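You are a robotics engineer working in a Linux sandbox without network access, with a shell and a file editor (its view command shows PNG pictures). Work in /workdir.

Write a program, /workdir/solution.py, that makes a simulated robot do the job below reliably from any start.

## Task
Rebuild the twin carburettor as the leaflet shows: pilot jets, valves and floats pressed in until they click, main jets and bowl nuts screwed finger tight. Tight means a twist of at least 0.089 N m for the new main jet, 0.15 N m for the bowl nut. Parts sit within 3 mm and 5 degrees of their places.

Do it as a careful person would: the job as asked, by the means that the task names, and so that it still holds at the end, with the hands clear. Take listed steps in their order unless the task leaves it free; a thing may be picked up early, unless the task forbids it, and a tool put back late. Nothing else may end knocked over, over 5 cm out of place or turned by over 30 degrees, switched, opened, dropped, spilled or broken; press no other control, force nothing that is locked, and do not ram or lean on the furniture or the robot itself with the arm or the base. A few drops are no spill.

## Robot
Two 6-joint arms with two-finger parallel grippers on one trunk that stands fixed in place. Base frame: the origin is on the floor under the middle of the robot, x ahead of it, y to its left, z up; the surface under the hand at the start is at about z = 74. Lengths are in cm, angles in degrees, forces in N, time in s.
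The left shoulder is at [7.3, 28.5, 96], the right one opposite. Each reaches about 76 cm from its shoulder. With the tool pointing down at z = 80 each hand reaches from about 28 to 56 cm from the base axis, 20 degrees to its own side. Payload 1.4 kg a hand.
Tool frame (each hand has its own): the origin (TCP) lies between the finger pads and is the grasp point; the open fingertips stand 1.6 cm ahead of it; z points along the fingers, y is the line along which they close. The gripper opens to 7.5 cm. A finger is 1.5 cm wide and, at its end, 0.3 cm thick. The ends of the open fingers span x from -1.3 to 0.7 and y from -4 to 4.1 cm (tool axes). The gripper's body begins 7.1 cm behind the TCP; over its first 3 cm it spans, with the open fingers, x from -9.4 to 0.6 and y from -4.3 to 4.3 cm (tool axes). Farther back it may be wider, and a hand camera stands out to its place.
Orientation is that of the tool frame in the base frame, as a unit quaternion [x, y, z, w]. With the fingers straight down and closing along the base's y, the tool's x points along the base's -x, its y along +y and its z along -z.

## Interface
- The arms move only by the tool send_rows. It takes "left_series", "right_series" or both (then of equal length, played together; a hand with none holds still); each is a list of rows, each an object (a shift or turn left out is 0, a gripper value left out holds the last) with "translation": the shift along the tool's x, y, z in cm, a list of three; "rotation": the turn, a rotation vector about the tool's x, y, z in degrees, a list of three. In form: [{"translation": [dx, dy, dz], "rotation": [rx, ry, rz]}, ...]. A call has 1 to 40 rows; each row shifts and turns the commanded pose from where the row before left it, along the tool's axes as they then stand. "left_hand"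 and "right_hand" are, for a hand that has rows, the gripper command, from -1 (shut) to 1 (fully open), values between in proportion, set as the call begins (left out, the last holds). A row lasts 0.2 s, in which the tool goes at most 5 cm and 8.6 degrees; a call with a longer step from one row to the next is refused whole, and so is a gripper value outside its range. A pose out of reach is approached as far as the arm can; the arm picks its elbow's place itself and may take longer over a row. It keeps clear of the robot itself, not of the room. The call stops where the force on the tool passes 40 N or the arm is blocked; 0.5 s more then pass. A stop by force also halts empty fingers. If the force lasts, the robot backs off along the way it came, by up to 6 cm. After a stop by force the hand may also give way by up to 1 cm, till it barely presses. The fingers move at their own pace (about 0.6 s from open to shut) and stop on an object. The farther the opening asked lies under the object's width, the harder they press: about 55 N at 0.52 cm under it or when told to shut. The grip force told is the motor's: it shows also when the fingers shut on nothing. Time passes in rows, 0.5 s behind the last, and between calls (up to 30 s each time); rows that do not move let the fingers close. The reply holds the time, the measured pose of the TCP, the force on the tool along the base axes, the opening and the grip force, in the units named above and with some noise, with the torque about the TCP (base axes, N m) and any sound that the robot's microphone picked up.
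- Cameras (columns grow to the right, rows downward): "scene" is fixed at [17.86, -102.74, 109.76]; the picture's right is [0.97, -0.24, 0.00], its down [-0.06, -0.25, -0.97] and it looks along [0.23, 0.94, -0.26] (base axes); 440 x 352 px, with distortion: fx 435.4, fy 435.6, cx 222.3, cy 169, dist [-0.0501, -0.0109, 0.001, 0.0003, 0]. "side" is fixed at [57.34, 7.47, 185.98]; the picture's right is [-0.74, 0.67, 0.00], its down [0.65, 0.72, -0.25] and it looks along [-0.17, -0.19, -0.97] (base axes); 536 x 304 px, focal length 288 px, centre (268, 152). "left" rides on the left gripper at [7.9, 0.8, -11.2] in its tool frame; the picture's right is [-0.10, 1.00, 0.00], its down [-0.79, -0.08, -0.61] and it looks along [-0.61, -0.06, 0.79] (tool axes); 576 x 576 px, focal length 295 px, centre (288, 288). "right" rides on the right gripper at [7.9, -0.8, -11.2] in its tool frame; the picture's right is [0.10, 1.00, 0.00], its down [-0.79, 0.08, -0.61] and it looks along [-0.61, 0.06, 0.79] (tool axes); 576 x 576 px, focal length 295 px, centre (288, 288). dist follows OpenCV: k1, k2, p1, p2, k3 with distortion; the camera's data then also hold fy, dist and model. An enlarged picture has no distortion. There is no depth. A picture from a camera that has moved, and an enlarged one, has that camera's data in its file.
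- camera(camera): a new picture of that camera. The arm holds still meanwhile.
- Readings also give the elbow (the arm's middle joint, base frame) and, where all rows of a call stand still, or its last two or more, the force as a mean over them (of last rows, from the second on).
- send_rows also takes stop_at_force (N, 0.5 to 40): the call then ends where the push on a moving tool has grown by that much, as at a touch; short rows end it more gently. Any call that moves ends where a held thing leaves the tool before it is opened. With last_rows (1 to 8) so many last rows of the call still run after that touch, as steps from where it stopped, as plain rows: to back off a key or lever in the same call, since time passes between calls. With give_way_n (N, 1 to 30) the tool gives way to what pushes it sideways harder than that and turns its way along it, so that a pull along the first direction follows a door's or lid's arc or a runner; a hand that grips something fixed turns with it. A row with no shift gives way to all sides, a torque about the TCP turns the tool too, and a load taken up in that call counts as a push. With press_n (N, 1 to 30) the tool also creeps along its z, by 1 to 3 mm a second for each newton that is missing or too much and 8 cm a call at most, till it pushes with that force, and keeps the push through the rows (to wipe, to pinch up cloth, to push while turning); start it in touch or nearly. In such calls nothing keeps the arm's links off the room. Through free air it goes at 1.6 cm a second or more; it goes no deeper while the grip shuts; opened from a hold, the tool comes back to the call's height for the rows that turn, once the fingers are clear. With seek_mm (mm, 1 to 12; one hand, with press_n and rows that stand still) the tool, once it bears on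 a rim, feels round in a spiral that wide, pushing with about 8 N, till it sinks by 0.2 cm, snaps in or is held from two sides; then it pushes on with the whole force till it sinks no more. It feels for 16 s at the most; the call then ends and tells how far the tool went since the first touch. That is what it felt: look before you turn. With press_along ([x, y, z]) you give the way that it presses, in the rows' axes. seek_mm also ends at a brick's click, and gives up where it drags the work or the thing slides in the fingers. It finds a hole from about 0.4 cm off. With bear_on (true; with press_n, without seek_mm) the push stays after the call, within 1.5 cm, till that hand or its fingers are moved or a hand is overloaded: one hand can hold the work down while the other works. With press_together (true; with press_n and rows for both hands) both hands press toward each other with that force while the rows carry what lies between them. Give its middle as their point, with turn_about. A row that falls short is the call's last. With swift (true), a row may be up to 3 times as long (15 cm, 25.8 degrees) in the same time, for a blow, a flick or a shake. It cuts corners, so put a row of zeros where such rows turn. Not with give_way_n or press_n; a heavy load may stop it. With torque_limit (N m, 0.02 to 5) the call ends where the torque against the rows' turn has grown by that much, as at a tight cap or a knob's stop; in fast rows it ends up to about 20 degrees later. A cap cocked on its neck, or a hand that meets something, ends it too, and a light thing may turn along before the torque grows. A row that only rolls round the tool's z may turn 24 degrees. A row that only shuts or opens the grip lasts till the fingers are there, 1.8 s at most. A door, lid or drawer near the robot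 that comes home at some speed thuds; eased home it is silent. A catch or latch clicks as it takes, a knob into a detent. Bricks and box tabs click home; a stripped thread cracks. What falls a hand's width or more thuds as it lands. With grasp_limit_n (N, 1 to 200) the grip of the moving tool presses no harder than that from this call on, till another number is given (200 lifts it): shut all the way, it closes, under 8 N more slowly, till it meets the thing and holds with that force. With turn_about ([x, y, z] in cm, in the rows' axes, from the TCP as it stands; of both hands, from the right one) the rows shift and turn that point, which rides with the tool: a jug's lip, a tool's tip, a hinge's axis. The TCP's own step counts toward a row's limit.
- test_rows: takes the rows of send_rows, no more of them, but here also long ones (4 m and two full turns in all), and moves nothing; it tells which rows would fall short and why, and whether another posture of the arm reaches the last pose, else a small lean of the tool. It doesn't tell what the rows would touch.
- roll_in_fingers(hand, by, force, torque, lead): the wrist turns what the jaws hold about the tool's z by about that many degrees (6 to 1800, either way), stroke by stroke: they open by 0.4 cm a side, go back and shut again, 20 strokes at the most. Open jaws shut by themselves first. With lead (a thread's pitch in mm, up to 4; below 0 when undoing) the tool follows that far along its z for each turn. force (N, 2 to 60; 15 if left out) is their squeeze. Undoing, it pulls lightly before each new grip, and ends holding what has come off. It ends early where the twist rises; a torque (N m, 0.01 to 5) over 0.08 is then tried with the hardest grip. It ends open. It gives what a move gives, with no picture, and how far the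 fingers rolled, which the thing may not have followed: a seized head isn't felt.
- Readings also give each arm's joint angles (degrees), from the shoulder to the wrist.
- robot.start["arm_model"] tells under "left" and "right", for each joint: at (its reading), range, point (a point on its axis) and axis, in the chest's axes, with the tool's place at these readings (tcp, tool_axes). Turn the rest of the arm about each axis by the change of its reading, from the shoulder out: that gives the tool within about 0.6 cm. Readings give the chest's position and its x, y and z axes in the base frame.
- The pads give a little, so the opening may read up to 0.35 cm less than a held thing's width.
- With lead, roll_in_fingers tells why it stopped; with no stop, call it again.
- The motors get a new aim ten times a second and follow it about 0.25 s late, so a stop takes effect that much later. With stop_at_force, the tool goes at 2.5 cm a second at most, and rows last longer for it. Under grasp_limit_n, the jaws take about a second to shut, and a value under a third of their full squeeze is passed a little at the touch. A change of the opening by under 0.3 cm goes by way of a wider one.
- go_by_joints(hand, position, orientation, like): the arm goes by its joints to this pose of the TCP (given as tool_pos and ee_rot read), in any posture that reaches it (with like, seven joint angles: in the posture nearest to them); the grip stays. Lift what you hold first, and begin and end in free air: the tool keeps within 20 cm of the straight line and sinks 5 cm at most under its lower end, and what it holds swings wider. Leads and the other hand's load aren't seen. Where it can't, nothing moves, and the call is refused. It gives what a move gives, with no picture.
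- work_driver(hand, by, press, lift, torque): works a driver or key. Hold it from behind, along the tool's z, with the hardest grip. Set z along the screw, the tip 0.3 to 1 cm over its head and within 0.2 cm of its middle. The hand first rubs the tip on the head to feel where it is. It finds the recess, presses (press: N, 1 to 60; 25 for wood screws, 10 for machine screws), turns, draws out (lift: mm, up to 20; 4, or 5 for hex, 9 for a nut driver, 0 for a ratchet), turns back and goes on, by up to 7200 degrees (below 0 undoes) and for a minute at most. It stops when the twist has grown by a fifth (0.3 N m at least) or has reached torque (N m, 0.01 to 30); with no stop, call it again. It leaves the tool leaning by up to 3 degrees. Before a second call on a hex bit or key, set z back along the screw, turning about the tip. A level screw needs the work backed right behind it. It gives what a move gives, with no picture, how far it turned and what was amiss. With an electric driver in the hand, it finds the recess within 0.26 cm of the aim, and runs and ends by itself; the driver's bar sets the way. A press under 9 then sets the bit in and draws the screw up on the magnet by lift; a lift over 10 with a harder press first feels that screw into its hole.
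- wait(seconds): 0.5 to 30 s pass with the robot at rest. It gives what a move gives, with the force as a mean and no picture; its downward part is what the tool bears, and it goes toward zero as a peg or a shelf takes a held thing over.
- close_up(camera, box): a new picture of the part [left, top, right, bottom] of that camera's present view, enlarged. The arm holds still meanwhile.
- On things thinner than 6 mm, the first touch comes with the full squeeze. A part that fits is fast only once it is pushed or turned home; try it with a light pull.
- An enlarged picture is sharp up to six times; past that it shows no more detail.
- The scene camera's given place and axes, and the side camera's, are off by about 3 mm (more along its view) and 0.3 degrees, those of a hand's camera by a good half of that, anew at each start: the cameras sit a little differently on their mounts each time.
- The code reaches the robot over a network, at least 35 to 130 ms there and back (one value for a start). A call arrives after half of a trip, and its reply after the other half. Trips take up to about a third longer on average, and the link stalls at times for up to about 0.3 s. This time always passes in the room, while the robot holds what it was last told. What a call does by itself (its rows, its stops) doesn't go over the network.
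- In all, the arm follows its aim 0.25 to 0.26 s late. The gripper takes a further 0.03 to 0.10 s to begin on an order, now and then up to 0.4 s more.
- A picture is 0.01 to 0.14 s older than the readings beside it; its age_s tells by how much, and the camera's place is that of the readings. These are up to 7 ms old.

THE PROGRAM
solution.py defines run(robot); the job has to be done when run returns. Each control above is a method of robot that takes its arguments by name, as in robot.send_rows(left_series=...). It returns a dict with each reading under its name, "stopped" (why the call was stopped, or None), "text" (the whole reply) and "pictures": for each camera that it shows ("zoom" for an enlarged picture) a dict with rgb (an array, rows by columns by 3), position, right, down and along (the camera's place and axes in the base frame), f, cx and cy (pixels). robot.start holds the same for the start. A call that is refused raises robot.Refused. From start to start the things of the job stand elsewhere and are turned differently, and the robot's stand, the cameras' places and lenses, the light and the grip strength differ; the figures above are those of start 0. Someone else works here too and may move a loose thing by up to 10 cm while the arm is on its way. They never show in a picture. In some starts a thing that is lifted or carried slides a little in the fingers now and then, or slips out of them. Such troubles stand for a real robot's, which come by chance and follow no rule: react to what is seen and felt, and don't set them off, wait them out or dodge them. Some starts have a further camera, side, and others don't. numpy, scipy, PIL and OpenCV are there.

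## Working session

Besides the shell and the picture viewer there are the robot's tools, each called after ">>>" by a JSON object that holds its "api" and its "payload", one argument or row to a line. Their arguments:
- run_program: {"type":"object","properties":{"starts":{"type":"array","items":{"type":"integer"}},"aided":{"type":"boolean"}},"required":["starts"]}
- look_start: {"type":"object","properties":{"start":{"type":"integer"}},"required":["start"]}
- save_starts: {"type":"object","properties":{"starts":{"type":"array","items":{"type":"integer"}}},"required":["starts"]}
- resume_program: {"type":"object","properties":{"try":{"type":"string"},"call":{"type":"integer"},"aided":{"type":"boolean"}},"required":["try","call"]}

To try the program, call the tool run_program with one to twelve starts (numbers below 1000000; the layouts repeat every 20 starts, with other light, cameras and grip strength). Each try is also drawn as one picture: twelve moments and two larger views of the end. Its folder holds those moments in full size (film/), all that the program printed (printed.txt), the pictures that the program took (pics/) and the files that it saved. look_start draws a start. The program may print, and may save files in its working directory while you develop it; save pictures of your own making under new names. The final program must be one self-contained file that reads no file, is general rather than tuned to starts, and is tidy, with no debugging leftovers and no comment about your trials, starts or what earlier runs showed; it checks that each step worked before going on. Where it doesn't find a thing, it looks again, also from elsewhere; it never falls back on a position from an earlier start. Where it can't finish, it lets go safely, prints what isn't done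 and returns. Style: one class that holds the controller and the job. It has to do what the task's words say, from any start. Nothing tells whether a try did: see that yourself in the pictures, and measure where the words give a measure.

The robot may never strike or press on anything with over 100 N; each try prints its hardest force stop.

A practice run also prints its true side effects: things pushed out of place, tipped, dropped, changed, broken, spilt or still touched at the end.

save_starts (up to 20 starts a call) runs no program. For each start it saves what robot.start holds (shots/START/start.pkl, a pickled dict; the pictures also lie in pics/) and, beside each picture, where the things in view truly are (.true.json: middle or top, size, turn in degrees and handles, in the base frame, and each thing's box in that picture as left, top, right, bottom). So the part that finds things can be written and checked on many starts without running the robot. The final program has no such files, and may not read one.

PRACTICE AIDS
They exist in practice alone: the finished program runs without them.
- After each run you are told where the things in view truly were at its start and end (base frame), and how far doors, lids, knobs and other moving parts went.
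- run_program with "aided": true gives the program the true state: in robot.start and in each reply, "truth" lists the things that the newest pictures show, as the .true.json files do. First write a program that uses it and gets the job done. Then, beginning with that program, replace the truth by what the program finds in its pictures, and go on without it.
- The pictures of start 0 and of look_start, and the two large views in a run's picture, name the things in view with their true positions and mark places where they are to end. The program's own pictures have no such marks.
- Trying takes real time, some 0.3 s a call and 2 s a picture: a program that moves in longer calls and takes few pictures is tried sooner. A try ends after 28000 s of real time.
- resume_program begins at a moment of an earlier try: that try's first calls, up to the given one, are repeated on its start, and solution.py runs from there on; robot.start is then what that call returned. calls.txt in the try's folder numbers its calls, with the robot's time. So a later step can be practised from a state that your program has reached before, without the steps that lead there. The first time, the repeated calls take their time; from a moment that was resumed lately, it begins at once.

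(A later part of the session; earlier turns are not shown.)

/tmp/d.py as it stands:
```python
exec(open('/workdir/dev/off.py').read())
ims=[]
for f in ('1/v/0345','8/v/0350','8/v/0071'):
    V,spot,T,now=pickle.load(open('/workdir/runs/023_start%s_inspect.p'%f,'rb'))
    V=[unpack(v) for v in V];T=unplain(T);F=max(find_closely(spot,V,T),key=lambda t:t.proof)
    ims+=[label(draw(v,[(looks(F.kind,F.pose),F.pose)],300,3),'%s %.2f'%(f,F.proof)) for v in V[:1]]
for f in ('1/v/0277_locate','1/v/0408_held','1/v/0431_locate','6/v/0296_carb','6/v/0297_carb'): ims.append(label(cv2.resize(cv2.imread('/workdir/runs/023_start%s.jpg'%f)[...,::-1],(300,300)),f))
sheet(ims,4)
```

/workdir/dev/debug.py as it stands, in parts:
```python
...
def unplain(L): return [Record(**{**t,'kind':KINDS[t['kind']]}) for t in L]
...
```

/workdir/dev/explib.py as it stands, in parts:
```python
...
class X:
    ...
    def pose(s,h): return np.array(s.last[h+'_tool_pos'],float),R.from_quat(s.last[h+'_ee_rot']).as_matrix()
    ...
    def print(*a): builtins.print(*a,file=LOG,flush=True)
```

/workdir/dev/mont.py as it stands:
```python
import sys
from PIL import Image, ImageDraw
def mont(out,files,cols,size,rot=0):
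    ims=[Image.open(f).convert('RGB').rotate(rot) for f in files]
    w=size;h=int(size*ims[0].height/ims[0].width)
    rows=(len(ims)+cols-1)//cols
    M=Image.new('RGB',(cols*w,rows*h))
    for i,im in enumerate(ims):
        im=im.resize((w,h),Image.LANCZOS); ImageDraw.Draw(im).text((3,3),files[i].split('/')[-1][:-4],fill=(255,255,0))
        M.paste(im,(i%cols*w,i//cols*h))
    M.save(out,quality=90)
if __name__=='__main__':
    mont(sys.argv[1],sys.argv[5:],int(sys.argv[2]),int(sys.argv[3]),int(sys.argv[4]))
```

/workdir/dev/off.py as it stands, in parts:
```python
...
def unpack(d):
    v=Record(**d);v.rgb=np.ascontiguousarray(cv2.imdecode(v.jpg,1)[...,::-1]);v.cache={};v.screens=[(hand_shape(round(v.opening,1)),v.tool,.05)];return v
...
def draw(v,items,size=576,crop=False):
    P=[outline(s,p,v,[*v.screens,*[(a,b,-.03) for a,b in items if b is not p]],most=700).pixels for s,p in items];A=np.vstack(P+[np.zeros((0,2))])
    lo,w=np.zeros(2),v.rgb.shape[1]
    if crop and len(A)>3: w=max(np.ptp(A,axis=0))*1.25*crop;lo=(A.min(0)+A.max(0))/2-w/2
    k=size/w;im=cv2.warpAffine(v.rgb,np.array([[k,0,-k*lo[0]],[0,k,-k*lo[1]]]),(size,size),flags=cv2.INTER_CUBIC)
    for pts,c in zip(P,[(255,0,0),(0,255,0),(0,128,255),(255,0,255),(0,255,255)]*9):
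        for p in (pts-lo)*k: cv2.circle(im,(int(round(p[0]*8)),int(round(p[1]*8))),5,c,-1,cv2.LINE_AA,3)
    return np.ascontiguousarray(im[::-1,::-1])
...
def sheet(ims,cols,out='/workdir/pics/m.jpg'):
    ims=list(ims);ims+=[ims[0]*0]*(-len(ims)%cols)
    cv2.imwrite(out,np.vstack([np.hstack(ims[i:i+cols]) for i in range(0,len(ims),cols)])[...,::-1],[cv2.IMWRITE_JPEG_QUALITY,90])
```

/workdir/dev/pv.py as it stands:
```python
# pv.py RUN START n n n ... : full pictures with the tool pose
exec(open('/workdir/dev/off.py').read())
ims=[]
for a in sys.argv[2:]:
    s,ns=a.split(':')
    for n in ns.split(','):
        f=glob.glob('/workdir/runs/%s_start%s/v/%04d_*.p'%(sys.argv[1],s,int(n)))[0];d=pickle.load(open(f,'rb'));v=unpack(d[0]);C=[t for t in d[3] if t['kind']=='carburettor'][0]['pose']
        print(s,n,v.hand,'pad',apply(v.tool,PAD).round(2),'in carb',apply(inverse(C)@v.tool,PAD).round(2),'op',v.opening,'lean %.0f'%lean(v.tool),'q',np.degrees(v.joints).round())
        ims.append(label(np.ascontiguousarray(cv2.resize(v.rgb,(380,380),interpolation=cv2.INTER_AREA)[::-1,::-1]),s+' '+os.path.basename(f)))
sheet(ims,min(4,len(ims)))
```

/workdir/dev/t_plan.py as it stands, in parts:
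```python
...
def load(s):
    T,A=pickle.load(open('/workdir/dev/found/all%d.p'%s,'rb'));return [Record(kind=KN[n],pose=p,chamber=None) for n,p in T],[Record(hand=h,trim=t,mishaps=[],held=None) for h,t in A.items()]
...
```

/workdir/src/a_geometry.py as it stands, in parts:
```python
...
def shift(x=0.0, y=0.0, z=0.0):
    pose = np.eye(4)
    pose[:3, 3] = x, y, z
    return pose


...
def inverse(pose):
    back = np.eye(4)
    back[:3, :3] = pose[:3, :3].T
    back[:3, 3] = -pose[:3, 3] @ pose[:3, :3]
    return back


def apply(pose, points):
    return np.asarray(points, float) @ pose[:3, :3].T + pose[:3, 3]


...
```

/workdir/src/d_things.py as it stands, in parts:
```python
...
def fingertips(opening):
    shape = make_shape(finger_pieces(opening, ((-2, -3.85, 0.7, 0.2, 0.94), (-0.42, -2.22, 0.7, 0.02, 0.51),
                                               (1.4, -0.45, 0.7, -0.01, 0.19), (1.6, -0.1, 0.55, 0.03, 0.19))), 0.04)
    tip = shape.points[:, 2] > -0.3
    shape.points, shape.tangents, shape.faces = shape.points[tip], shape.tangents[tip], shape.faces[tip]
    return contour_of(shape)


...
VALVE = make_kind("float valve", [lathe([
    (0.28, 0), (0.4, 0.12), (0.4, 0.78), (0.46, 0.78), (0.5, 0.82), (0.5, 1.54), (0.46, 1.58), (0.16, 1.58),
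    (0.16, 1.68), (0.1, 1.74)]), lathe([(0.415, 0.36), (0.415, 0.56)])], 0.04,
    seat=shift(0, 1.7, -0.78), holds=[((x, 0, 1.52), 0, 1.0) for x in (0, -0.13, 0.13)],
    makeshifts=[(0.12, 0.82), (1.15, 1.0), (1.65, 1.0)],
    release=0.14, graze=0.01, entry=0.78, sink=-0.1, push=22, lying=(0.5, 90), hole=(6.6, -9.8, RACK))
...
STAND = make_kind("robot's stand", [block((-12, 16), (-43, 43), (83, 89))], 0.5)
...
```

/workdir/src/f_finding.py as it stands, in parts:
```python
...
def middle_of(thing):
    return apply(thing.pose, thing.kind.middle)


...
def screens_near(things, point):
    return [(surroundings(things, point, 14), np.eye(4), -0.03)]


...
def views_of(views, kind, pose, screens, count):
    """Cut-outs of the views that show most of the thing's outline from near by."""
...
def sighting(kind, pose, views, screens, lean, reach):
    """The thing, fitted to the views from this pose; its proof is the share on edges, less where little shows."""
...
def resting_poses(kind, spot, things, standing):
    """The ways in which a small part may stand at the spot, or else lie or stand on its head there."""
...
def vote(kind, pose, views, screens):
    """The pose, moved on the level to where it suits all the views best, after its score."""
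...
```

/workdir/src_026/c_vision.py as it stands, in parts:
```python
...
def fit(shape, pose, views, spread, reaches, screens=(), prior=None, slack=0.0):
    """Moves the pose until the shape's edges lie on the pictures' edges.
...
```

```bash
cd /workdir; cat dev/off.py; cat dev/t_insp.py; rm -f pics/m.jpg; python - <<'E'
exec(open('/workdir/dev/off.py').read())
d=pickle.load(open(glob.glob('runs/027_start36/v/0315_*.p')[0],'rb'))
ims=[np.ascontiguousarray(cv2.resize(unpack(v).rgb,(576,576))[::-1,::-1]) for v in d[0]]
for v in map(unpack,d[0]): print(v.pose[:3,3],v.rgb.shape,v.f)
sheet(ims,2)
E
```

```text
import os,sys,glob
for k in('OMP','OPENBLAS'): os.environ[k+'_NUM_THREADS']='1'
import re
_s=''
for _f in sorted(glob.glob('/workdir/src/*.py')): _s+=re.sub(r'^from [a-z]_\w+ import \*\n','',open(_f).read(),flags=re.M)+'\n'
_s+=open('/workdir/dev/debug.py').read();open('/tmp/all_%d.py'%os.getpid(),'w').write(_s);exec(compile(_s,'/tmp/all_%d.py'%os.getpid(),'exec'))
def unpack(d):
    v=Record(**d);v.rgb=np.ascontiguousarray(cv2.imdecode(v.jpg,1)[...,::-1]);v.cache={};v.screens=[(hand_shape(round(v.opening,1)),v.tool,.05)];return v
def survey(s):
    d=pickle.load(open(sorted(glob.glob(f'/workdir/runs/*_start{s}/survey.p'))[-1],'rb'));d['views']=[unpack(v) for v in d['views']];return Record(**d)
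def draw(v,items,size=576,crop=False):
    P=[outline(s,p,v,[*v.screens,*[(a,b,-.03) for a,b in items if b is not p]],most=700).pixels for s,p in items];A=np.vstack(P+[np.zeros((0,2))])
    lo,w=np.zeros(2),v.rgb.shape[1]
    if crop and len(A)>3: w=max(np.ptp(A,axis=0))*1.25*crop;lo=(A.min(0)+A.max(0))/2-w/2
    k=size/w;im=cv2.warpAffine(v.rgb,np.array([[k,0,-k*lo[0]],[0,k,-k*lo[1]]]),(size,size),flags=cv2.INTER_CUBIC)
    for pts,c in zip(P,[(255,0,0),(0,255,0),(0,128,255),(255,0,255),(0,255,255)]*9):
        for p in (pts-lo)*k: cv2.circle(im,(int(round(p[0]*8)),int(round(p[1]*8))),5,c,-1,cv2.LINE_AA,3)
    return np.ascontiguousarray(im[::-1,::-1])
def label(im,t): cv2.putText(im,str(t),(3,14),0,.45,(0,0,0),3);cv2.putText(im,str(t),(3,14),0,.45,(255,255,0),1);return im
def sheet(ims,cols,out='/workdir/pics/m.jpg'):
    ims=list(ims);ims+=[ims[0]*0]*(-len(ims)%cols)
    cv2.imwrite(out,np.vstack([np.hstack(ims[i:i+cols]) for i in range(0,len(ims),cols)])[...,::-1],[cv2.IMWRITE_JPEG_QUALITY,90])
exec(open('/workdir/dev/off.py').read())
n=0
for f in sorted(glob.glob('/workdir/runs/%s/v/*_inspect.p'%sys.argv[1])):
    V,spot,T,now=pickle.load(open(f,'rb'));V=[unpack(v) for v in V];T=unplain(T);n+=1
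    F=sorted(find_closely(spot,V,T),key=lambda t:-t.proof) if V else []
    if F: print(f.split('start')[1][:-10],spot.round(1),*['%s %.2f %s;'%(t.kind.name[-4:],t.proof,t.pose[:3,2].round(1)) for t in F])
print(n)
[ 32.46 -30.74  92.7 ] (576, 576, 3) 1178.5
[ 29.34 -45.72  92.76] (576, 576, 3) 1162.4
```

View /workdir/pics/m.jpg

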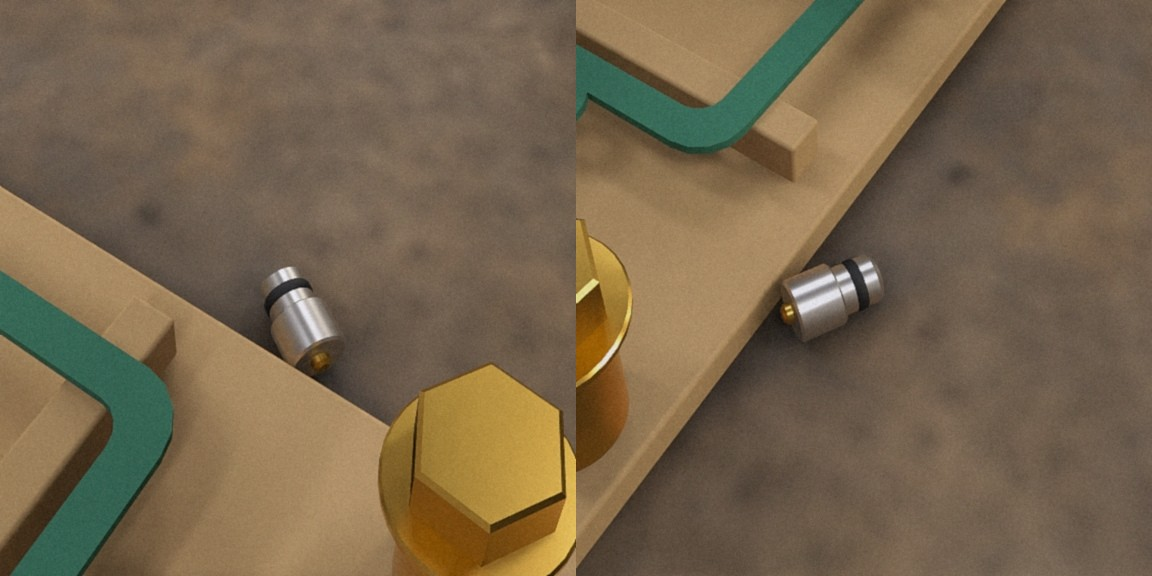

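```bash
cd /workdir; rm -f pics/m.jpg; cat > /tmp/a.py <<'E'
exec(open('/workdir/dev/off.py').read())
V,spot,T,now=pickle.load(open(glob.glob('runs/027_start36/v/0315_*.p')[0],'rb'));V=[unpack(v) for v in V];T=unplain(T)
print(spot,[ (t['name'],t['centre'],t.get('yaw'),t.get('tilt')) for t in now if 'valve' in t['name']])
ims=[]
scr=screens_near(T,spot)
for v in V:
    sh=views_of([v],VALVE,shift(*spot-VALVE.middle),scr,4)
    votes=sorted([vote(VALVE,p,sh,scr) for p in resting_poses(VALVE,spot,T,False)],key=lambda i:-i[0])
    for sc,p in votes[:8]:
        f=sighting(VALVE,p,sh,scr,10,.25)
        print('%.2f'%sc,apply(p,VALVE.middle),p[:3,2],'%.2f'%f.proof,middle_of(f),f.pose[:3,2])
    ims.append(draw(v,[(t.kind.shape,t.pose) for t in T if t.kind is not STAND]+[(VALVE.contour,votes[0][1])],576))
sheet(ims,2)
E
python /tmp/a.py
```

```text
[ 38.4 -39.9  74.6] [('float valve', [40.4, 0.4, 84.8], 16.0, 0), ('float valve', [37.4, -39.6, 74.5], 60.0, 90)]
0.44 [ 37.73 -39.38  74.87] [ 0.  0. -1.] 0.24 [ 37.83 -39.33  74.83] [-0.15 -0.1  -0.98]
0.43 [ 37.66 -39.45  74.5 ] [ 0.87 -0.5   0.  ] 0.38 [ 37.86 -39.75  73.76] [ 0.9  -0.44 -0.04]
0.40 [ 37.66 -39.38  74.5 ] [ 0.94 -0.34  0.  ] 0.33 [ 37.66 -39.39  74.43] [ 0.93 -0.36 -0.09]
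0.40 [ 37.66 -39.38  74.5 ] [ 0.98 -0.17  0.  ] 0.31 [ 37.67 -39.4   74.4 ] [ 0.93 -0.36 -0.1 ]
0.39 [ 38.22 -39.87  74.5 ] [-0.77  0.64  0.  ] 0.25 [ 38.26 -39.88  74.23] [-0.63  0.77  0.1 ]
0.38 [ 37.66 -39.45  74.5 ] [ 0.77 -0.64  0.  ] 0.38 [ 37.78 -39.63  73.99] [ 0.88 -0.47 -0.09]
0.36 [ 38.15 -40.01  74.5 ] [-0.87  0.5   0.  ] 0.18 [ 38.12 -40.08  74.56] [-0.9   0.44 -0.07]
0.36 [ 38.22 -39.8   74.5 ] [-0.98  0.17  0.  ] 0.23 [ 38.37 -39.98  74.07] [-0.97  0.23 -0.11]
0.44 [ 37.52 -39.38  74.5 ] [ 0.94 -0.34  0.  ] 0.36 [ 37.48 -39.37  74.66] [ 0.91 -0.41 -0.12]
0.41 [ 37.59 -39.24  74.5 ] [ 0.87 -0.5   0.  ] 0.35 [ 37.46 -39.38  74.71] [ 0.9  -0.42 -0.12]
0.39 [ 37.59 -39.31  74.5 ] [ 0.98 -0.17  0.  ] 0.32 [ 37.6  -39.29  74.43] [ 0.93 -0.36 -0.04]
0.37 [ 37.59 -39.31  74.5 ] [ 0.77 -0.64  0.  ] 0.36 [ 37.45 -39.38  74.77] [ 0.87 -0.47 -0.14]
0.37 [ 38.08 -39.31  74.5 ] [-0.98 -0.17  0.  ] 0.21 [ 37.9  -39.43  74.69] [-0.96 -0.28  0.1 ]
0.36 [ 38.01 -39.31  74.5 ] [-0.94 -0.34  0.  ] 0.23 [ 37.76 -39.54  74.97] [-0.95 -0.29  0.15]
0.35 [ 38.15 -39.66  74.5 ] [-0.94  0.34  0.  ] 0.38 [ 38.03 -39.68  74.7 ] [-0.88  0.48  0.06]
0.34 [ 38.15 -39.66  74.5 ] [-0.98  0.17  0.  ] 0.22 [ 38.1  -39.66  74.64] [-1.    0.01 -0.05]
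```

View /workdir/pics/m.jpg

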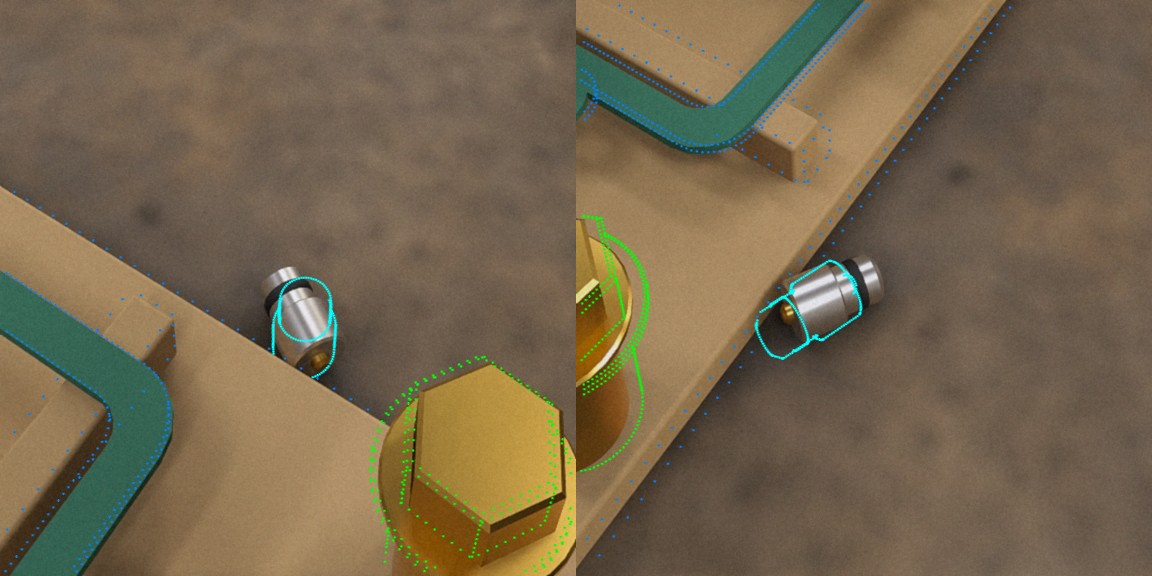

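```bash
cd /workdir; cat dev/t_lying.py; ls runs; du -sh runs; df -h . | tail -1; ls runs/*/v/*_inspect.p | wc -l; dev/lg 027 26 0 330 130 | grep -vE "settled|rose|lower|hover| carb "
```

```text
exec(open('/workdir/dev/off.py').read())
def cases(runs):
    C=[]
    for f in sorted(glob.glob('/workdir/runs/%s/v/*_locate.p'%runs)):
        d=pickle.load(open(f,'rb'));k=KINDS[d[4][0]]
        if lies(k,d[1]): C.append((f.split('start')[1][:-9],k,unpack(d[0]),d[1],[t for t in unplain(d[3]) if length((t.pose-d[1])[:3,3])>.01]))
    for f in sorted(glob.glob('/workdir/runs/%s/v/*_inspect.p'%runs)):
        l=[l for l in open(f.split('/v/')[0]+'/log.txt') if l.startswith('%d '%int(f[-14:-10])) and 'INSPECT' in l][0];m=re.search(r'[a-z] (0\.\d\d)',l)
        if not m or float(m[1])<.41: continue
        V,spot,T,now=pickle.load(open(f,'rb'));V=[unpack(v) for v in V];T=unplain(T);F=max(find_small(spot,V,T,False),key=lambda t:t.proof)
        C+=[(f.split('start')[1][:-10]+'i',F.kind,v,F.pose,T) for v in V]
    return C
if __name__=='__main__':
    C=cases(sys.argv[1]);pickle.dump([(a,k.name,pack(v),p,plain(T)) for a,k,v,p,T in C],open('/tmp/ly.p','wb'));print(len(C))
002_start0
003_start0
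004_start0
005_start0
005_start13
006_start0
007_start0
008_start0
009_start0
010_start0
010_start19
011_start0
012_start1
012_start2
012_start3
012_start4
012_start5
012_start6
012_start7
012_start8
012_start9
013_start10
013_start11
013_start12
013_start13
013_start14
013_start15
013_start16
013_start17
013_start18
014_start0
014_start1
014_start13
015_start13
015_start7
016_start7
017_start7
018_start0
018_start1
018_start13
018_start18
018_start5
018_start7
019_start13
019_start18
019_start7
020_start13
020_start18
020_start6
020_start7
021_start13
021_start18
021_start6
021_start7
022_start13
022_start5
022_start7
023_start1
023_start19
023_start2
023_start5
023_start6
023_start8
024_start19
024_start2
024_start8
025_start19
025_start2
026_start1
026_start10
026_start11
026_start12
026_start15
026_start17
026_start6
027_start24
027_start26
027_start30
027_start31
027_start32
027_start36
027_start37
4.0G	runs
/dev/vda        252G  5.5G   76G   7% /
427
0 t0 ===== emulsion tube 0 0
54 t100 FOUND ['emulsion tube'] [[40.2, 2.4, 74.6], [63.3, -3.6, 74.6], [67.8, 18.3, 74.6], [61.8, 34.8, 74.6], [62.4, -21.9, 74.6
58 t139 INSPECT [40.2 2.4 74.6] 2 emulsion tube .68 [40.1 2.1 74.4] [-.3 -.9 .1]; emulsion tube .66 [40.1 2.2 74.4] [-.3 -.9 .1]; 
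58 t139 PLAN [40.1 2.1 74.4] up .10 [r 49/-.01>-35/-.05 c19 @[56.3 -6. 84.1]]
61 t160 locate [ .1 -.16 .11] [ .2 1.8 -. ] share .55 len 10.9
62 t160 board [ .17 -.18 .13] [ .1 .1 -.3] share .70 len 193.8
66 t163 locate [-.52 .4 .1 ] [-9.1 -1.6 .7] share .38 len 3.4
66 t163 SETBACK the emulsion tube is not seen between the fingers
68 t167 ===== emulsion tube 0 1
68 t167 PLAN [40.2 2. 74.5] up .07 [r 51/-.10>-35/-.05 c28 @[56.3 -6. 84.1]]
70 t182 locate [ .05 -.11 -.13] [ .6 -1. . ] share .44 len 10.7
71 t182 board [-.04 -.12 .01] [.1 .1 .1] share .73 len 207.0
77 t187 locate [-.22 .05 -. ] [-.6 .7 . ] share .16 len 7.9
77 t187 SETBACK the emulsion tube is not seen between the fingers
79 t192 ===== emulsion tube 0 2
134 t288 FOUND ['bowl nut', 'emulsion tube'] [[40.2, 2.1, 74.6], [37.8, -7.8, 76.2], [61.8, -21.9, 75.4], [61.8, -3.0, 76.2], [61.
138 t322 INSPECT [40.2 2.1 74.6] 2 emulsion tube .67 [40.3 2.1 74.3] [-.2 -1. .1]; emulsion tube .65 [40.3 2.1 74.3] [-.2 -1. .1];
142 t333 INSPECT [37.8 -7.8 76.2] 2 bowl nut .66 [38. -7. 75.] [-.6 -.8 .1]; bowl nut .65 [38. -7. 75.] [-.6 -.8 .1]; bowl nut .65
142 t333 PLAN [40.3 2.1 74.3] up .11 [l -14/-.05>70/-.01 c21 @[56.3 -6. 84.1]]
144 t349 locate [-.09 .07 .08] [-.2 1.2 . ] share .61 len 11.0
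145 t349 board [-.07 .02 -.02] [ . -. -.] share .81 len 39.9
154 t357 locate [.03 .03 .12] [-.1 -1.5 . ] share .70 len 11.0
155 t359 shut .99 29.2 [-.05 . 2.78]
156 t360 bring 12.16 .02 [-41. 44. 4. -25. 22. -9.]
158 t366 held [ .05 -.02 .01] [ .1 -1.8 -. ] share .60 len 15.4
158 t366 bring 10.66 .0 [-41. 44. 3. -21. 22. -10.]
172 t385 press 0 [-.14 -.02] h -.01 tilt .1 F [-2.36, 1.76, 2.25] Tz -.02 op .99
173 t389 press 3 [-.12 .05] h -.13 tilt .2 F [-2.88, 1.73, 6.13] Tz .01 op .99
178 t394 locate [ .05 -.04 -. ] [-.1 .5 . ] share .50 len 17.5
178 t394 SEATED? [ .06 -.03 -. -.1 .52 . ]
178 t394 DONE emulsion tube 0 cpu 109 [([55.8, -6.0, 85.7], 1), ([41.8, -20.9, 75.6], 0)]
178 t394 ===== emulsion tube 1 0
178 t394 PLAN [ 42.3 -21. 75.6] up 1.00 [r 20/1.50>20/.05 c5 @[ 55.9 -16.9 84.2]]
181 t404 locate [-. .03 -.03] [-.5 .1 -. ] share .74 len 21.4
184 t406 locate [-.05 .09 .04] [ . -. .] share .71 len 21.9
190 t412 shut .99 33.3 [-.09 -. 2.71]
191 t414 bring 3.6 .01 [ 15. 49. -33. 54. 1. -3.]
193 t418 held [.21 .08 .14] [ .3 .1 -. ] share .66 len 15.4
193 t418 bring 2.68 -.03 [ 15. 48. -32. 53. 1. -3.]
204 t429 press 0 [-.07 .01] h -.06 tilt .0 F [-1.34, -.62, .29] Tz -.01 op .98
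205 t431 press 3 [-.11 .01] h -.12 tilt .4 F [-.2, .08, 4.67] Tz -.02 op .98
210 t436 locate [.02 .01 .03] [ . -.4 -. ] share .78 len 16.7
210 t436 SEATED? [ .02 -. .03 .04 -.4 -. ]
210 t436 DONE emulsion tube 1 cpu 110 [([55.8, -6.0, 85.7], 1), ([55.4, -17.0, 85.7], 0)]
210 t436 ===== pilot jet 0 0
210 t436 PLAN [33.4 -.2 75.1] up 1.00 [r 30/1.24>30/.09 c8 @[54.4 -5.9 84.1]]
212 t444 locate [-.02 -.07 .05] [-.2 .1 . ] share .74 len 13.4
221 t451 locate [-.04 .04 .05] [ .1 -.1 -. ] share .71 len 13.8
223 t453 shut .7 39.0 [-.01 -. 1.71]
224 t455 bring 4.29 .02 [ 23. 48. -27. 44. 16. -30.]
226 t459 held [.06 .11 .15] [ .4 .2 -. ] share .67 len 9.0
226 t459 bring 4.6 -.07 [ 24. 47. -24. 40. 14. -26.]
 # 235 send_rows None ['heard: snap']
235 t470 press 4 [-.09 .02] h -.03 tilt .1 F [-.05, .0, 4.53] Tz .01 op .70
240 t475 locate [.01 .01 .01] [-.1 .1 -. ] share .81 len 8.6
240 t475 SEATED? [ .01 . .01 -.06 .07 -. ]
240 t475 DONE pilot jet 0 cpu 115 [([54.0, -5.9, 85.3], 0), ([31.8, -35.6, 75.1], 0)]
240 t475 ===== pilot jet 1 0
240 t475 PLAN [ 32.2 -35.6 75.1] up 1.00 [r 20/1.37>20/.13 c5 @[ 54. -17. 84.1]]
242 t480 locate [-.01 .09 .08] [-.2 .1 -. ] share .76 len 12.2
246 t483 locate [-.01 -.03 .04] [ .1 -.1 -. ] share .66 len 13.1
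251 t488 shut .7 36.7 [ .06 -. 1.88]
252 t490 bring 2.72 .02 [ 16. 46. -25. 52. -9. 27.]
254 t494 held [-.15 .02 .04] [-1.4 -.1 -. ] share .71 len 8.6
254 t494 bring 2.75 -.0 [ 15. 45. -24. 49. -4. 17.]
 # 267 send_rows None ['heard: snap']
267 t509 press 4 [-.15 -.06] h .04 tilt .3 F [.22, -.01, 7.0] Tz -.01 op .70
272 t514 locate [.02 .01 .01] [ . -.1 -. ] share .79 len 8.3
272 t514 SEATED? [ .02 .01 .01 .01 -.07 -. ]
272 t514 DONE pilot jet 1 cpu 116 [([54.0, -5.9, 85.3], 0), ([53.6, -16.9, 85.3], 0)]
272 t514 ===== float valve 0 0
272 t514 PLAN [48.8 15.5 75.5] up 1.00 [l 10/1.06>10/1.19 c2 @[37.9 9.6 77.4]] [r 30/1.09>30/-.00 c22 @[58. -6.2 84. ]]
275 t552 locate [-.01 .11 .09] [-.4 .2 . ] share .75 len 16.4
280 t557 locate [-.04 -.06 .06] [-.1 -.1 -. ] share .74 len 16.8
285 t562 shut .86 27.2 [-.17 . 1.5 ]
286 t563 bring 1.09 1.16 [-34. 33. 12. 37. -7. 46.]
288 t565 held [ .03 -.06 -.03] [ 1.6 -.3 . ] share .75 len 11.7
288 t565 bring 1.09 1.17 [-33. 34. 11. 38. -7. 36.]
298 t578 locate [ .08 -.03 -.03] [-.1 -.2 . ] share .74 len 16.4
298 t578 PLAN [38.1 9.5 78.3] up 1.00 [r 30/1.08>30/-.00 c22 @[58. -6.2 84. ]]
301 t619 locate [ .1 -.13 -.1 ] [. .6 . ] share .68 len 17.8
305 t622 locate [-.05 .03 . ] [ . -.1 . ] share .67 len 18.2
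 # 310 send_rows None ['heard: thud, thud']
310 t627 shut .0 33.9 [ .05 -. 1.56]
 # 311 send_rows None ['heard: thud']
311 t628 SETBACK the fingers missed the float valve
313 t632 ===== float valve 0 1
313 t632 PLAN [38.2 9.4 78.2] up 1.00 [r 30/.99>30/-.00 c22 @[58. -6.2 84. ]]
315 t666 locate [ 1.66 .39 -.15] [ .2 -.2 . ] share .15 len 18.3
315 t666 SETBACK the float valve is not where it was
317 t671 ===== float valve 0 2
CRASH Traceback (most recent call last):
 File "solution.py", line 2096, in run
 s.rebuild()
 ~~~~~~~~~^^
 File "solution.py", line 1990, in rebuild
 if attempt == 10 or not (self.attempt(self.do_step, kind, chamber, attempt) or self.free_hands()):
 ~~~~~~~~~~~~^^^^^^^^^^^^^^^^^^^^^^^^^^^^^^^^^^^^^^
 File "solution.py", line 2072, in attempt
 if s.fails>=MAXFAILS: raise Exception('too many setbacks')
 ^^^^^^^^^^^^^^^^^^^^^^^^^^^^^^^^^^^^
Exception: too many setbacks
```

```bash
cd /workdir; rm -f pics/m.jpg; dev/lg 027 26 298 313 150; python dev/pv.py 027 26:61,66,77,298,301,305,315; python - <<'E'
import pickle,numpy as np
np.set_printoptions(precision=2,suppress=True,linewidth=200)
for f in pickle.load(open('/workdir/runs/027_start26/fr.p','rb')):
    if 299<=f[0]<=313 or 59<=f[0]<=68: print(f[0],f[1],f[2],(f[2]-f[3]),f[4],f[5])
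E
```

```text
298 t578 locate [ .08 -.03 -.03] [-.1 -.2 . ] share .74 len 16.4
298 t578 PLAN [38.1 9.5 78.3] up 1.00 [r 30/1.08>30/-.00 c22 @[58. -6.2 84. ]]
301 t619 locate [ .1 -.13 -.1 ] [. .6 . ] share .68 len 17.8
303 t621 settled 2 [.03 .02 .01]
304 t622 settled 1 [ .04 .06 -.11]
305 t622 locate [-.05 .03 . ] [ . -.1 . ] share .67 len 18.2
309 t625 settled 4 [ . -.05 -.04]
 # 310 send_rows None ['heard: thud, thud']
310 t627 shut .0 33.9 [ .05 -. 1.56]
 # 311 send_rows None ['heard: thud']
311 t628 SETBACK the fingers missed the float valve
313 t632 ===== float valve 0 1
313 t632 PLAN [38.2 9.4 78.2] up 1.00 [r 30/.99>30/-.00 c22 @[58. -6.2 84. ]]
26 61 right pad [40.03  0.77 77.05] in carb [-11.62 -16.58   3.11] op 1.36 lean 49 q [ 35.  34.  34. -21.  26. -24.]
26 66 right pad [39.8   0.77 74.82] in carb [-11.62 -16.81   0.88] op 1.36 lean 51 q [ 35.  38.  36. -29.  27. -24.]
26 77 right pad [39.82  0.73 74.81] in carb [-11.58 -16.8    0.87] op 1.36 lean 50 q [ 35.  38.  35. -28.  26. -23.]
26 298 left pad [38.04  9.54 81.93] in carb [-20.34 -18.93   8.04] op 1.76 lean 10 q [-33.  32.   7.  46.  -9.  38.]
26 301 right pad [37.78 10.08 81.44] in carb [-20.87 -19.21   7.55] op 2.4 lean 30 q [ 47.  47. -16.  40.  24. -50.]
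26 305 right pad [38.16  9.27 79.19] in carb [-20.09 -18.8    5.3 ] op 2.4 lean 30 q [ 46.  48. -13.  37.  25. -51.]
26 315 right pad [38.2   9.35 81.46] in carb [-20.17 -18.76   7.57] op 2.4 lean 30 q [ 56.  54. -30.  58. -29.  73.]
59 left [43.16 -5.78 15.13 77.29 -1.27  1.87] [ 0.07 -0.01  0.27 -0.25 -0.13  0.29] 23 [0.6, 0.1, 0.5]
60 right [ 35.33  34.06  33.45 -20.62  25.86 -24.21] [ 0.15  0.21 -0.29  0.51  0.15  0.02] 25 [0.4, 0.7, -0.5]
63 right [ 34.92  35.98  35.17 -25.8   27.11 -23.64] [ 0.07  0.09  0.06 -0.06  0.13  0.31] 2 [0.5, 1.1, -0.8]
64 right [ 34.84  38.42  35.46 -28.76  26.59 -23.33] [ 0.18  0.03  0.07  0.01 -0.06 -0.13] 3 [-1.0, -1.0, 1.0]
65 right [ 35.15  38.12  35.47 -28.55  26.77 -23.85] [ 0.12 -0.19 -0.06  0.28  0.15  0.02] 1 [1.0, 0.6, 0.3]
67 right [ 35.15  38.12  35.51 -28.55  26.77 -23.85] [ 0.14 -0.16 -0.04  0.26  0.15  0.03] 9 [1.1, 0.3, 0.2]
68 right [ 34.92  31.85  34.99 -22.44  26.96 -24.03] [-0.04 -0.57 -0.2   0.58  0.13 -0.09] 5 [1.6, 1.1, -1.3]
299 left [42.42 -5.51 14.99 77.39 -0.47  0.88] [-0.14  0.33 -0.93  0.88  0.27 -0.04] 22 [0.3, 0.0, 1.0]
300 right [ 47.23  46.55 -16.21  40.81  24.74 -50.47] [-0.33 -0.59  0.26  0.56  0.47 -0.64] 25 [-0.7, -0.8, 0.2]
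302 right [ 46.13  47.41 -13.55  38.05  25.43 -51.36] [-0.13 -0.23  0.45 -0.04  0.53 -0.16] 4 [-0.3, 0.7, 0.1]
303 right [ 46.14  47.67 -14.16  37.76  25.48 -50.82] [-0.05 -0.3   0.09 -0.04  0.29 -0.14] 1 [-1.0, 0.1, -0.3]
304 right [ 46.36  48.44 -12.97  36.24  25.   -50.92] [ 0.09 -0.1   0.52 -0.24 -0.19 -0.15] 2 [-0.2, 0.3, 1.3]
306 right [ 46.54  48.82 -12.78  35.6   24.68 -50.68] [ 0.09 -0.57  0.88 -0.88 -0.09  0.11] 1 [-0.1, -0.6, 0.4]
307 right [ 46.66  47.77 -12.48  35.05  25.03 -50.54] [ 0.12 -1.07  0.41 -0.28  0.28 -0.12] 2 [-0.2, 0.7, -0.3]
308 right [ 46.69  48.02 -13.15  35.56  25.14 -50.94] [ 0.13 -0.78 -0.04  0.17  0.2  -0.27] 1 [0.8, 1.1, 0.0]
309 right [ 46.71  48.42 -13.33  35.94  24.92 -50.77] [ 0.25 -0.47 -0.    0.17 -0.13 -0.13] 1 [1.3, -0.9, -0.7]
310 right [ 46.71  48.42 -13.33  35.94  24.92 -50.77] [ 0.1  -0.35  0.34 -0.06 -0.13  0.  ] 1 [2.0, 1.8, 0.5]
311 right [ 46.71  48.42 -13.33  35.94  24.92 -50.77] [ 0.13 -0.3   0.05  0.28 -0.03  0.02] 1 [-0.3, 0.4, 0.7]
312 right [ 46.71  48.42 -13.3   35.94  24.92 -50.77] [ 0.16 -0.41  0.27  0.07 -0.15  0.06] 9 [0.3, -0.2, 0.4]
313 right [ 46.49  45.35 -16.21  41.27  24.99 -51.01] [-0.01 -0.73 -0.3   0.65  0.13 -0.16] 5 [0.0, -0.3, -1.1]
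```

View /workdir/pics/m.jpg

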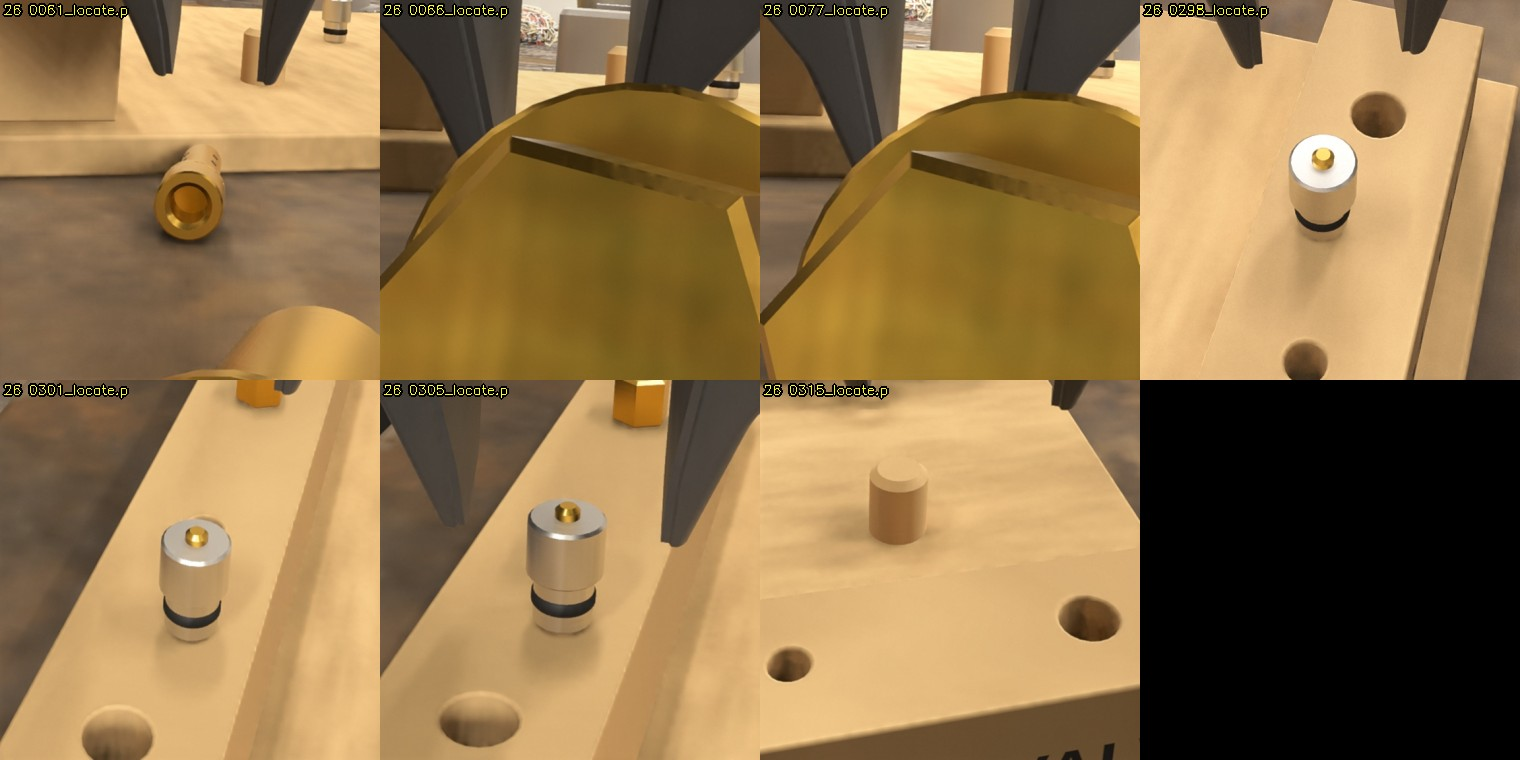

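```bash
cd /workdir; rm -f pics/m.jpg; cat > /tmp/a.py <<'E'
exec(open('/workdir/dev/off.py').read())
D=[pickle.load(open(glob.glob('runs/027_start26/v/%04d_*.p'%n)[0],'rb')) for n in (301,305)]
V=[unpack(d[0]) for d in D];P=D[1][2];ims=[]
for v in V:
    f=fit(VALVE.shape,P,[v],[1,1,1,2,2,0],np.geomspace(.15,.02,6));print(f.pose[:3,3],f.share,f.sigma, 'in tool',apply(inverse(v.tool)@f.pose,(0,0,1.52)))
    ims.append(draw(v,[(VALVE.shape,f.pose),(fingertips(v.opening),v.tool)],500))
f=fit(VALVE.shape,P,V,[1,1,1,2,2,0],np.geomspace(.15,.02,6));print(f.pose[:3,3],f.share,f.sigma,P[:3,3])
v=V[1];v.screens=[];ims[1]=draw(v,[(VALVE.shape,f.pose),(fingertips(v.opening),v.tool)],500)
sheet(ims,2)
E
python /tmp/a.py; sed -n 305,314p runs/027_start26/calls.txt | cut -c1-200; ls runs/027_start26 runs/027_start26/film; grep -h -A1 " shut " runs/02[3-7]_*/log.txt | grep -E "shut 0.8[0-9]" | wc -l
```

```text
[38.2  9.4 77.3] 0.6905520112364745 [0.03 0.01 0.03 0.24 0.34 0.  ] in tool [ 2.17 -0.28  3.17]
[38.15  9.43 77.3 ] 0.6656049376600689 [0.03 0.01 0.02 0.22 0.34 0.  ] in tool [ 0.26 -0.02  1.67]
[38.21  9.34 77.36] 0.44127670499011507 [0.01 0.   0.01 0.21 0.25 0.  ] [38.15  9.43 77.3 ]
305 622.0 s close_up
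306 622.9 s send_rows
307 623.8 s send_rows
308 624.6 s send_rows
309 625.4 s send_rows
310 627.2 s send_rows
311 628.1 s send_rows
312 630.5 s send_rows
313 632.1 s send_rows
314 666.5 s send_rows
runs/027_start26:
calls.txt
film
film.png
fr.p
log.txt
pics
printed.txt
solution.py
state_0058_search.p
state_0142_search.p
state_0178_emulsiontube0.p
state_0210_emulsiontube1.p
state_0240_pilotjet0.p
state_0272_pilotjet1.p
state_0402_search.p
state_0442_floatvalve0.p
state_0525_search.p
state_0642_search.p
v

runs/027_start26/film:
00_0s.png
01_30s.png
02_82s.png
03_154s.png
04_208s.png
05_268s.png
06_410s.png
07_509s.png
08_666s.png
09_845s.png
10_1205s.png
11_1421s.png
47
```

View /workdir/pics/m.jpg

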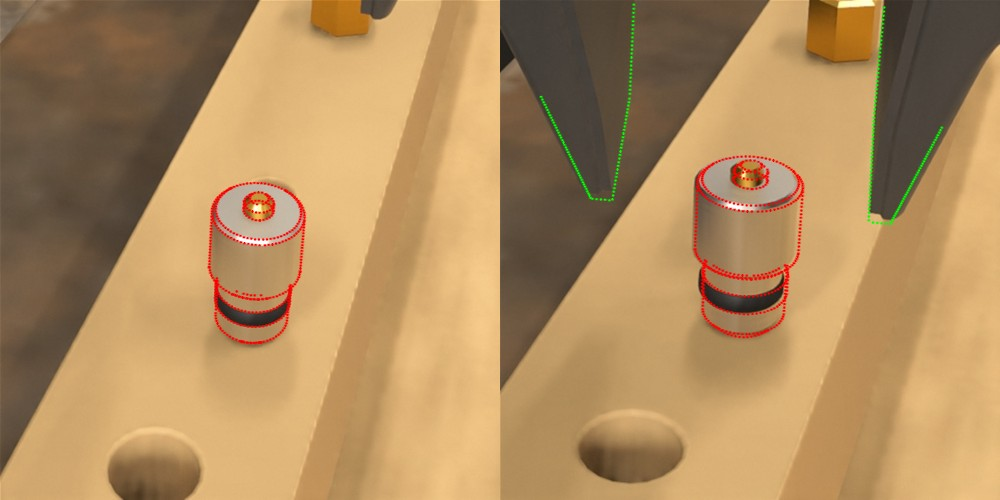

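```bash
cd /workdir; cat > solution.py <<'E'
import numpy as np, cv2
def run(robot):
    n=[0]
    def pic():
        p=robot.close_up(camera='right',box=[240,230,336,326])['pictures']['zoom'];cv2.imwrite('z%d.jpg'%n[0],np.asarray(p['rgb'],np.uint8)[::-1,::-1,::-1]);n[0]+=1
    pic()
    for f in (5,12,30):
        r=robot.send_rows(right_series=[{}],right_hand=-1,grasp_limit_n=f);print(f,r['clock'],r['right_opening'],r['right_gripper_force'],[l for l in r['text'].split('\n') if 'heard' in l]);pic()
E
```

```text
(no output)
```

>>> {"api": "resume_program", "payload": {
  "try": "027_start26",
  "call": 309,
  "aided": true
}}

```text
start 26: the program ran to its end; ended at 630 s after 7 calls; force stops 0; side effects: none; picture: runs/028_start26/film.png
truly, at the start (base frame, cm): twin carburettor middle [55.6, -11.5, 80.2], turned -92.0 degrees; emulsion tube middle [39.5, 2.1, 74.5], turned 155.0 degrees; bowl gasket middle [52.8, 9.0, 75.9], turned -90.0 degrees; carburettor bowl middle [52.6, 30.8, 75.7], turned -131.0 degrees; emulsion tube middle [41.8, -20.9, 75.6], turned -61.0 degrees; bowl gasket middle [52.8, -41.0, 75.9], turned -90.0 degrees; carburettor bowl middle [40.2, -49.4, 76.2], turned -169.0 degrees; new main jet middle [37.2, 16.2, 77.5], turned -90.0 degrees; new pilot jet middle [32.8, -0.2, 75.1], turned 56.0 degrees; float valve middle [48.2, 15.5, 75.7], turned 95.0 degrees; carburettor float middle [35.4, 30.3, 75.2], turned -171.0 degrees; bowl nut middle [41.4, -0.3, 75.9], turned -127.0 degrees; new main jet middle [37.2, -33.8, 77.5], turned -90.0 degrees; new pilot jet middle [31.8, -35.6, 75.1], turned 71.0 degrees; float valve middle [46.7, -49.5, 74.9], turned 135.0 degrees; carburettor float middle [39.6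, -12.7, 75.2], turned -164.0 degrees
truly, at the end (base frame, cm): twin carburettor middle [55.6, -11.5, 80.2], turned -92.0 degrees; emulsion tube middle [55.8, -6.0, 85.7], turned -152.0 degrees; bowl gasket middle [52.8, 9.0, 75.9], turned -90.0 degrees; carburettor bowl middle [52.6, 30.8, 75.7], turned -131.0 degrees; emulsion tube middle [55.4, -17.0, 85.7], turned 1.0 degrees; bowl gasket middle [52.8, -41.0, 75.9], turned -90.0 degrees; carburettor bowl middle [40.2, -49.4, 76.2], turned -169.0 degrees; new main jet middle [37.2, 16.2, 77.5], turned -90.0 degrees; new pilot jet middle [54.0, -5.9, 85.3], turned 46.0 degrees; float valve middle [48.6, 27.6, 74.5], turned -115.0 degrees; carburettor float middle [35.4, 30.3, 75.2], turned -171.0 degrees; bowl nut middle [37.5, -7.0, 75.1], turned 155.0 degrees; new main jet middle [37.2, -33.8, 77.5], turned -90.0 degrees; float valve middle [46.7, -49.5, 74.9], turned 135.0 degrees; carburettor float middle [39.6, -12.7, 75.2], turned -164.0 degrees; bowl nut middle [33.9, -28.3, 75.9], turned -43.0 degrees
5 627.7 0.0 22.1 []
12 628.5 0.0 21.8 []
30 629.4 0.0 21.7 []
```

```bash
cd /workdir; rm -f pics/m.jpg; python dev/mont.py pics/m.jpg 2 500 0 runs/028_start26/z[01].jpg; cat runs/028_start26/calls.txt | tail -9
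```

```text
308 624.6 s send_rows
309 625.4 s send_rows
310 625.4 s close_up
311 627.7 s send_rows
312 627.8 s close_up
313 628.5 s send_rows
314 628.6 s close_up
315 629.4 s send_rows
316 629.5 s close_up
```

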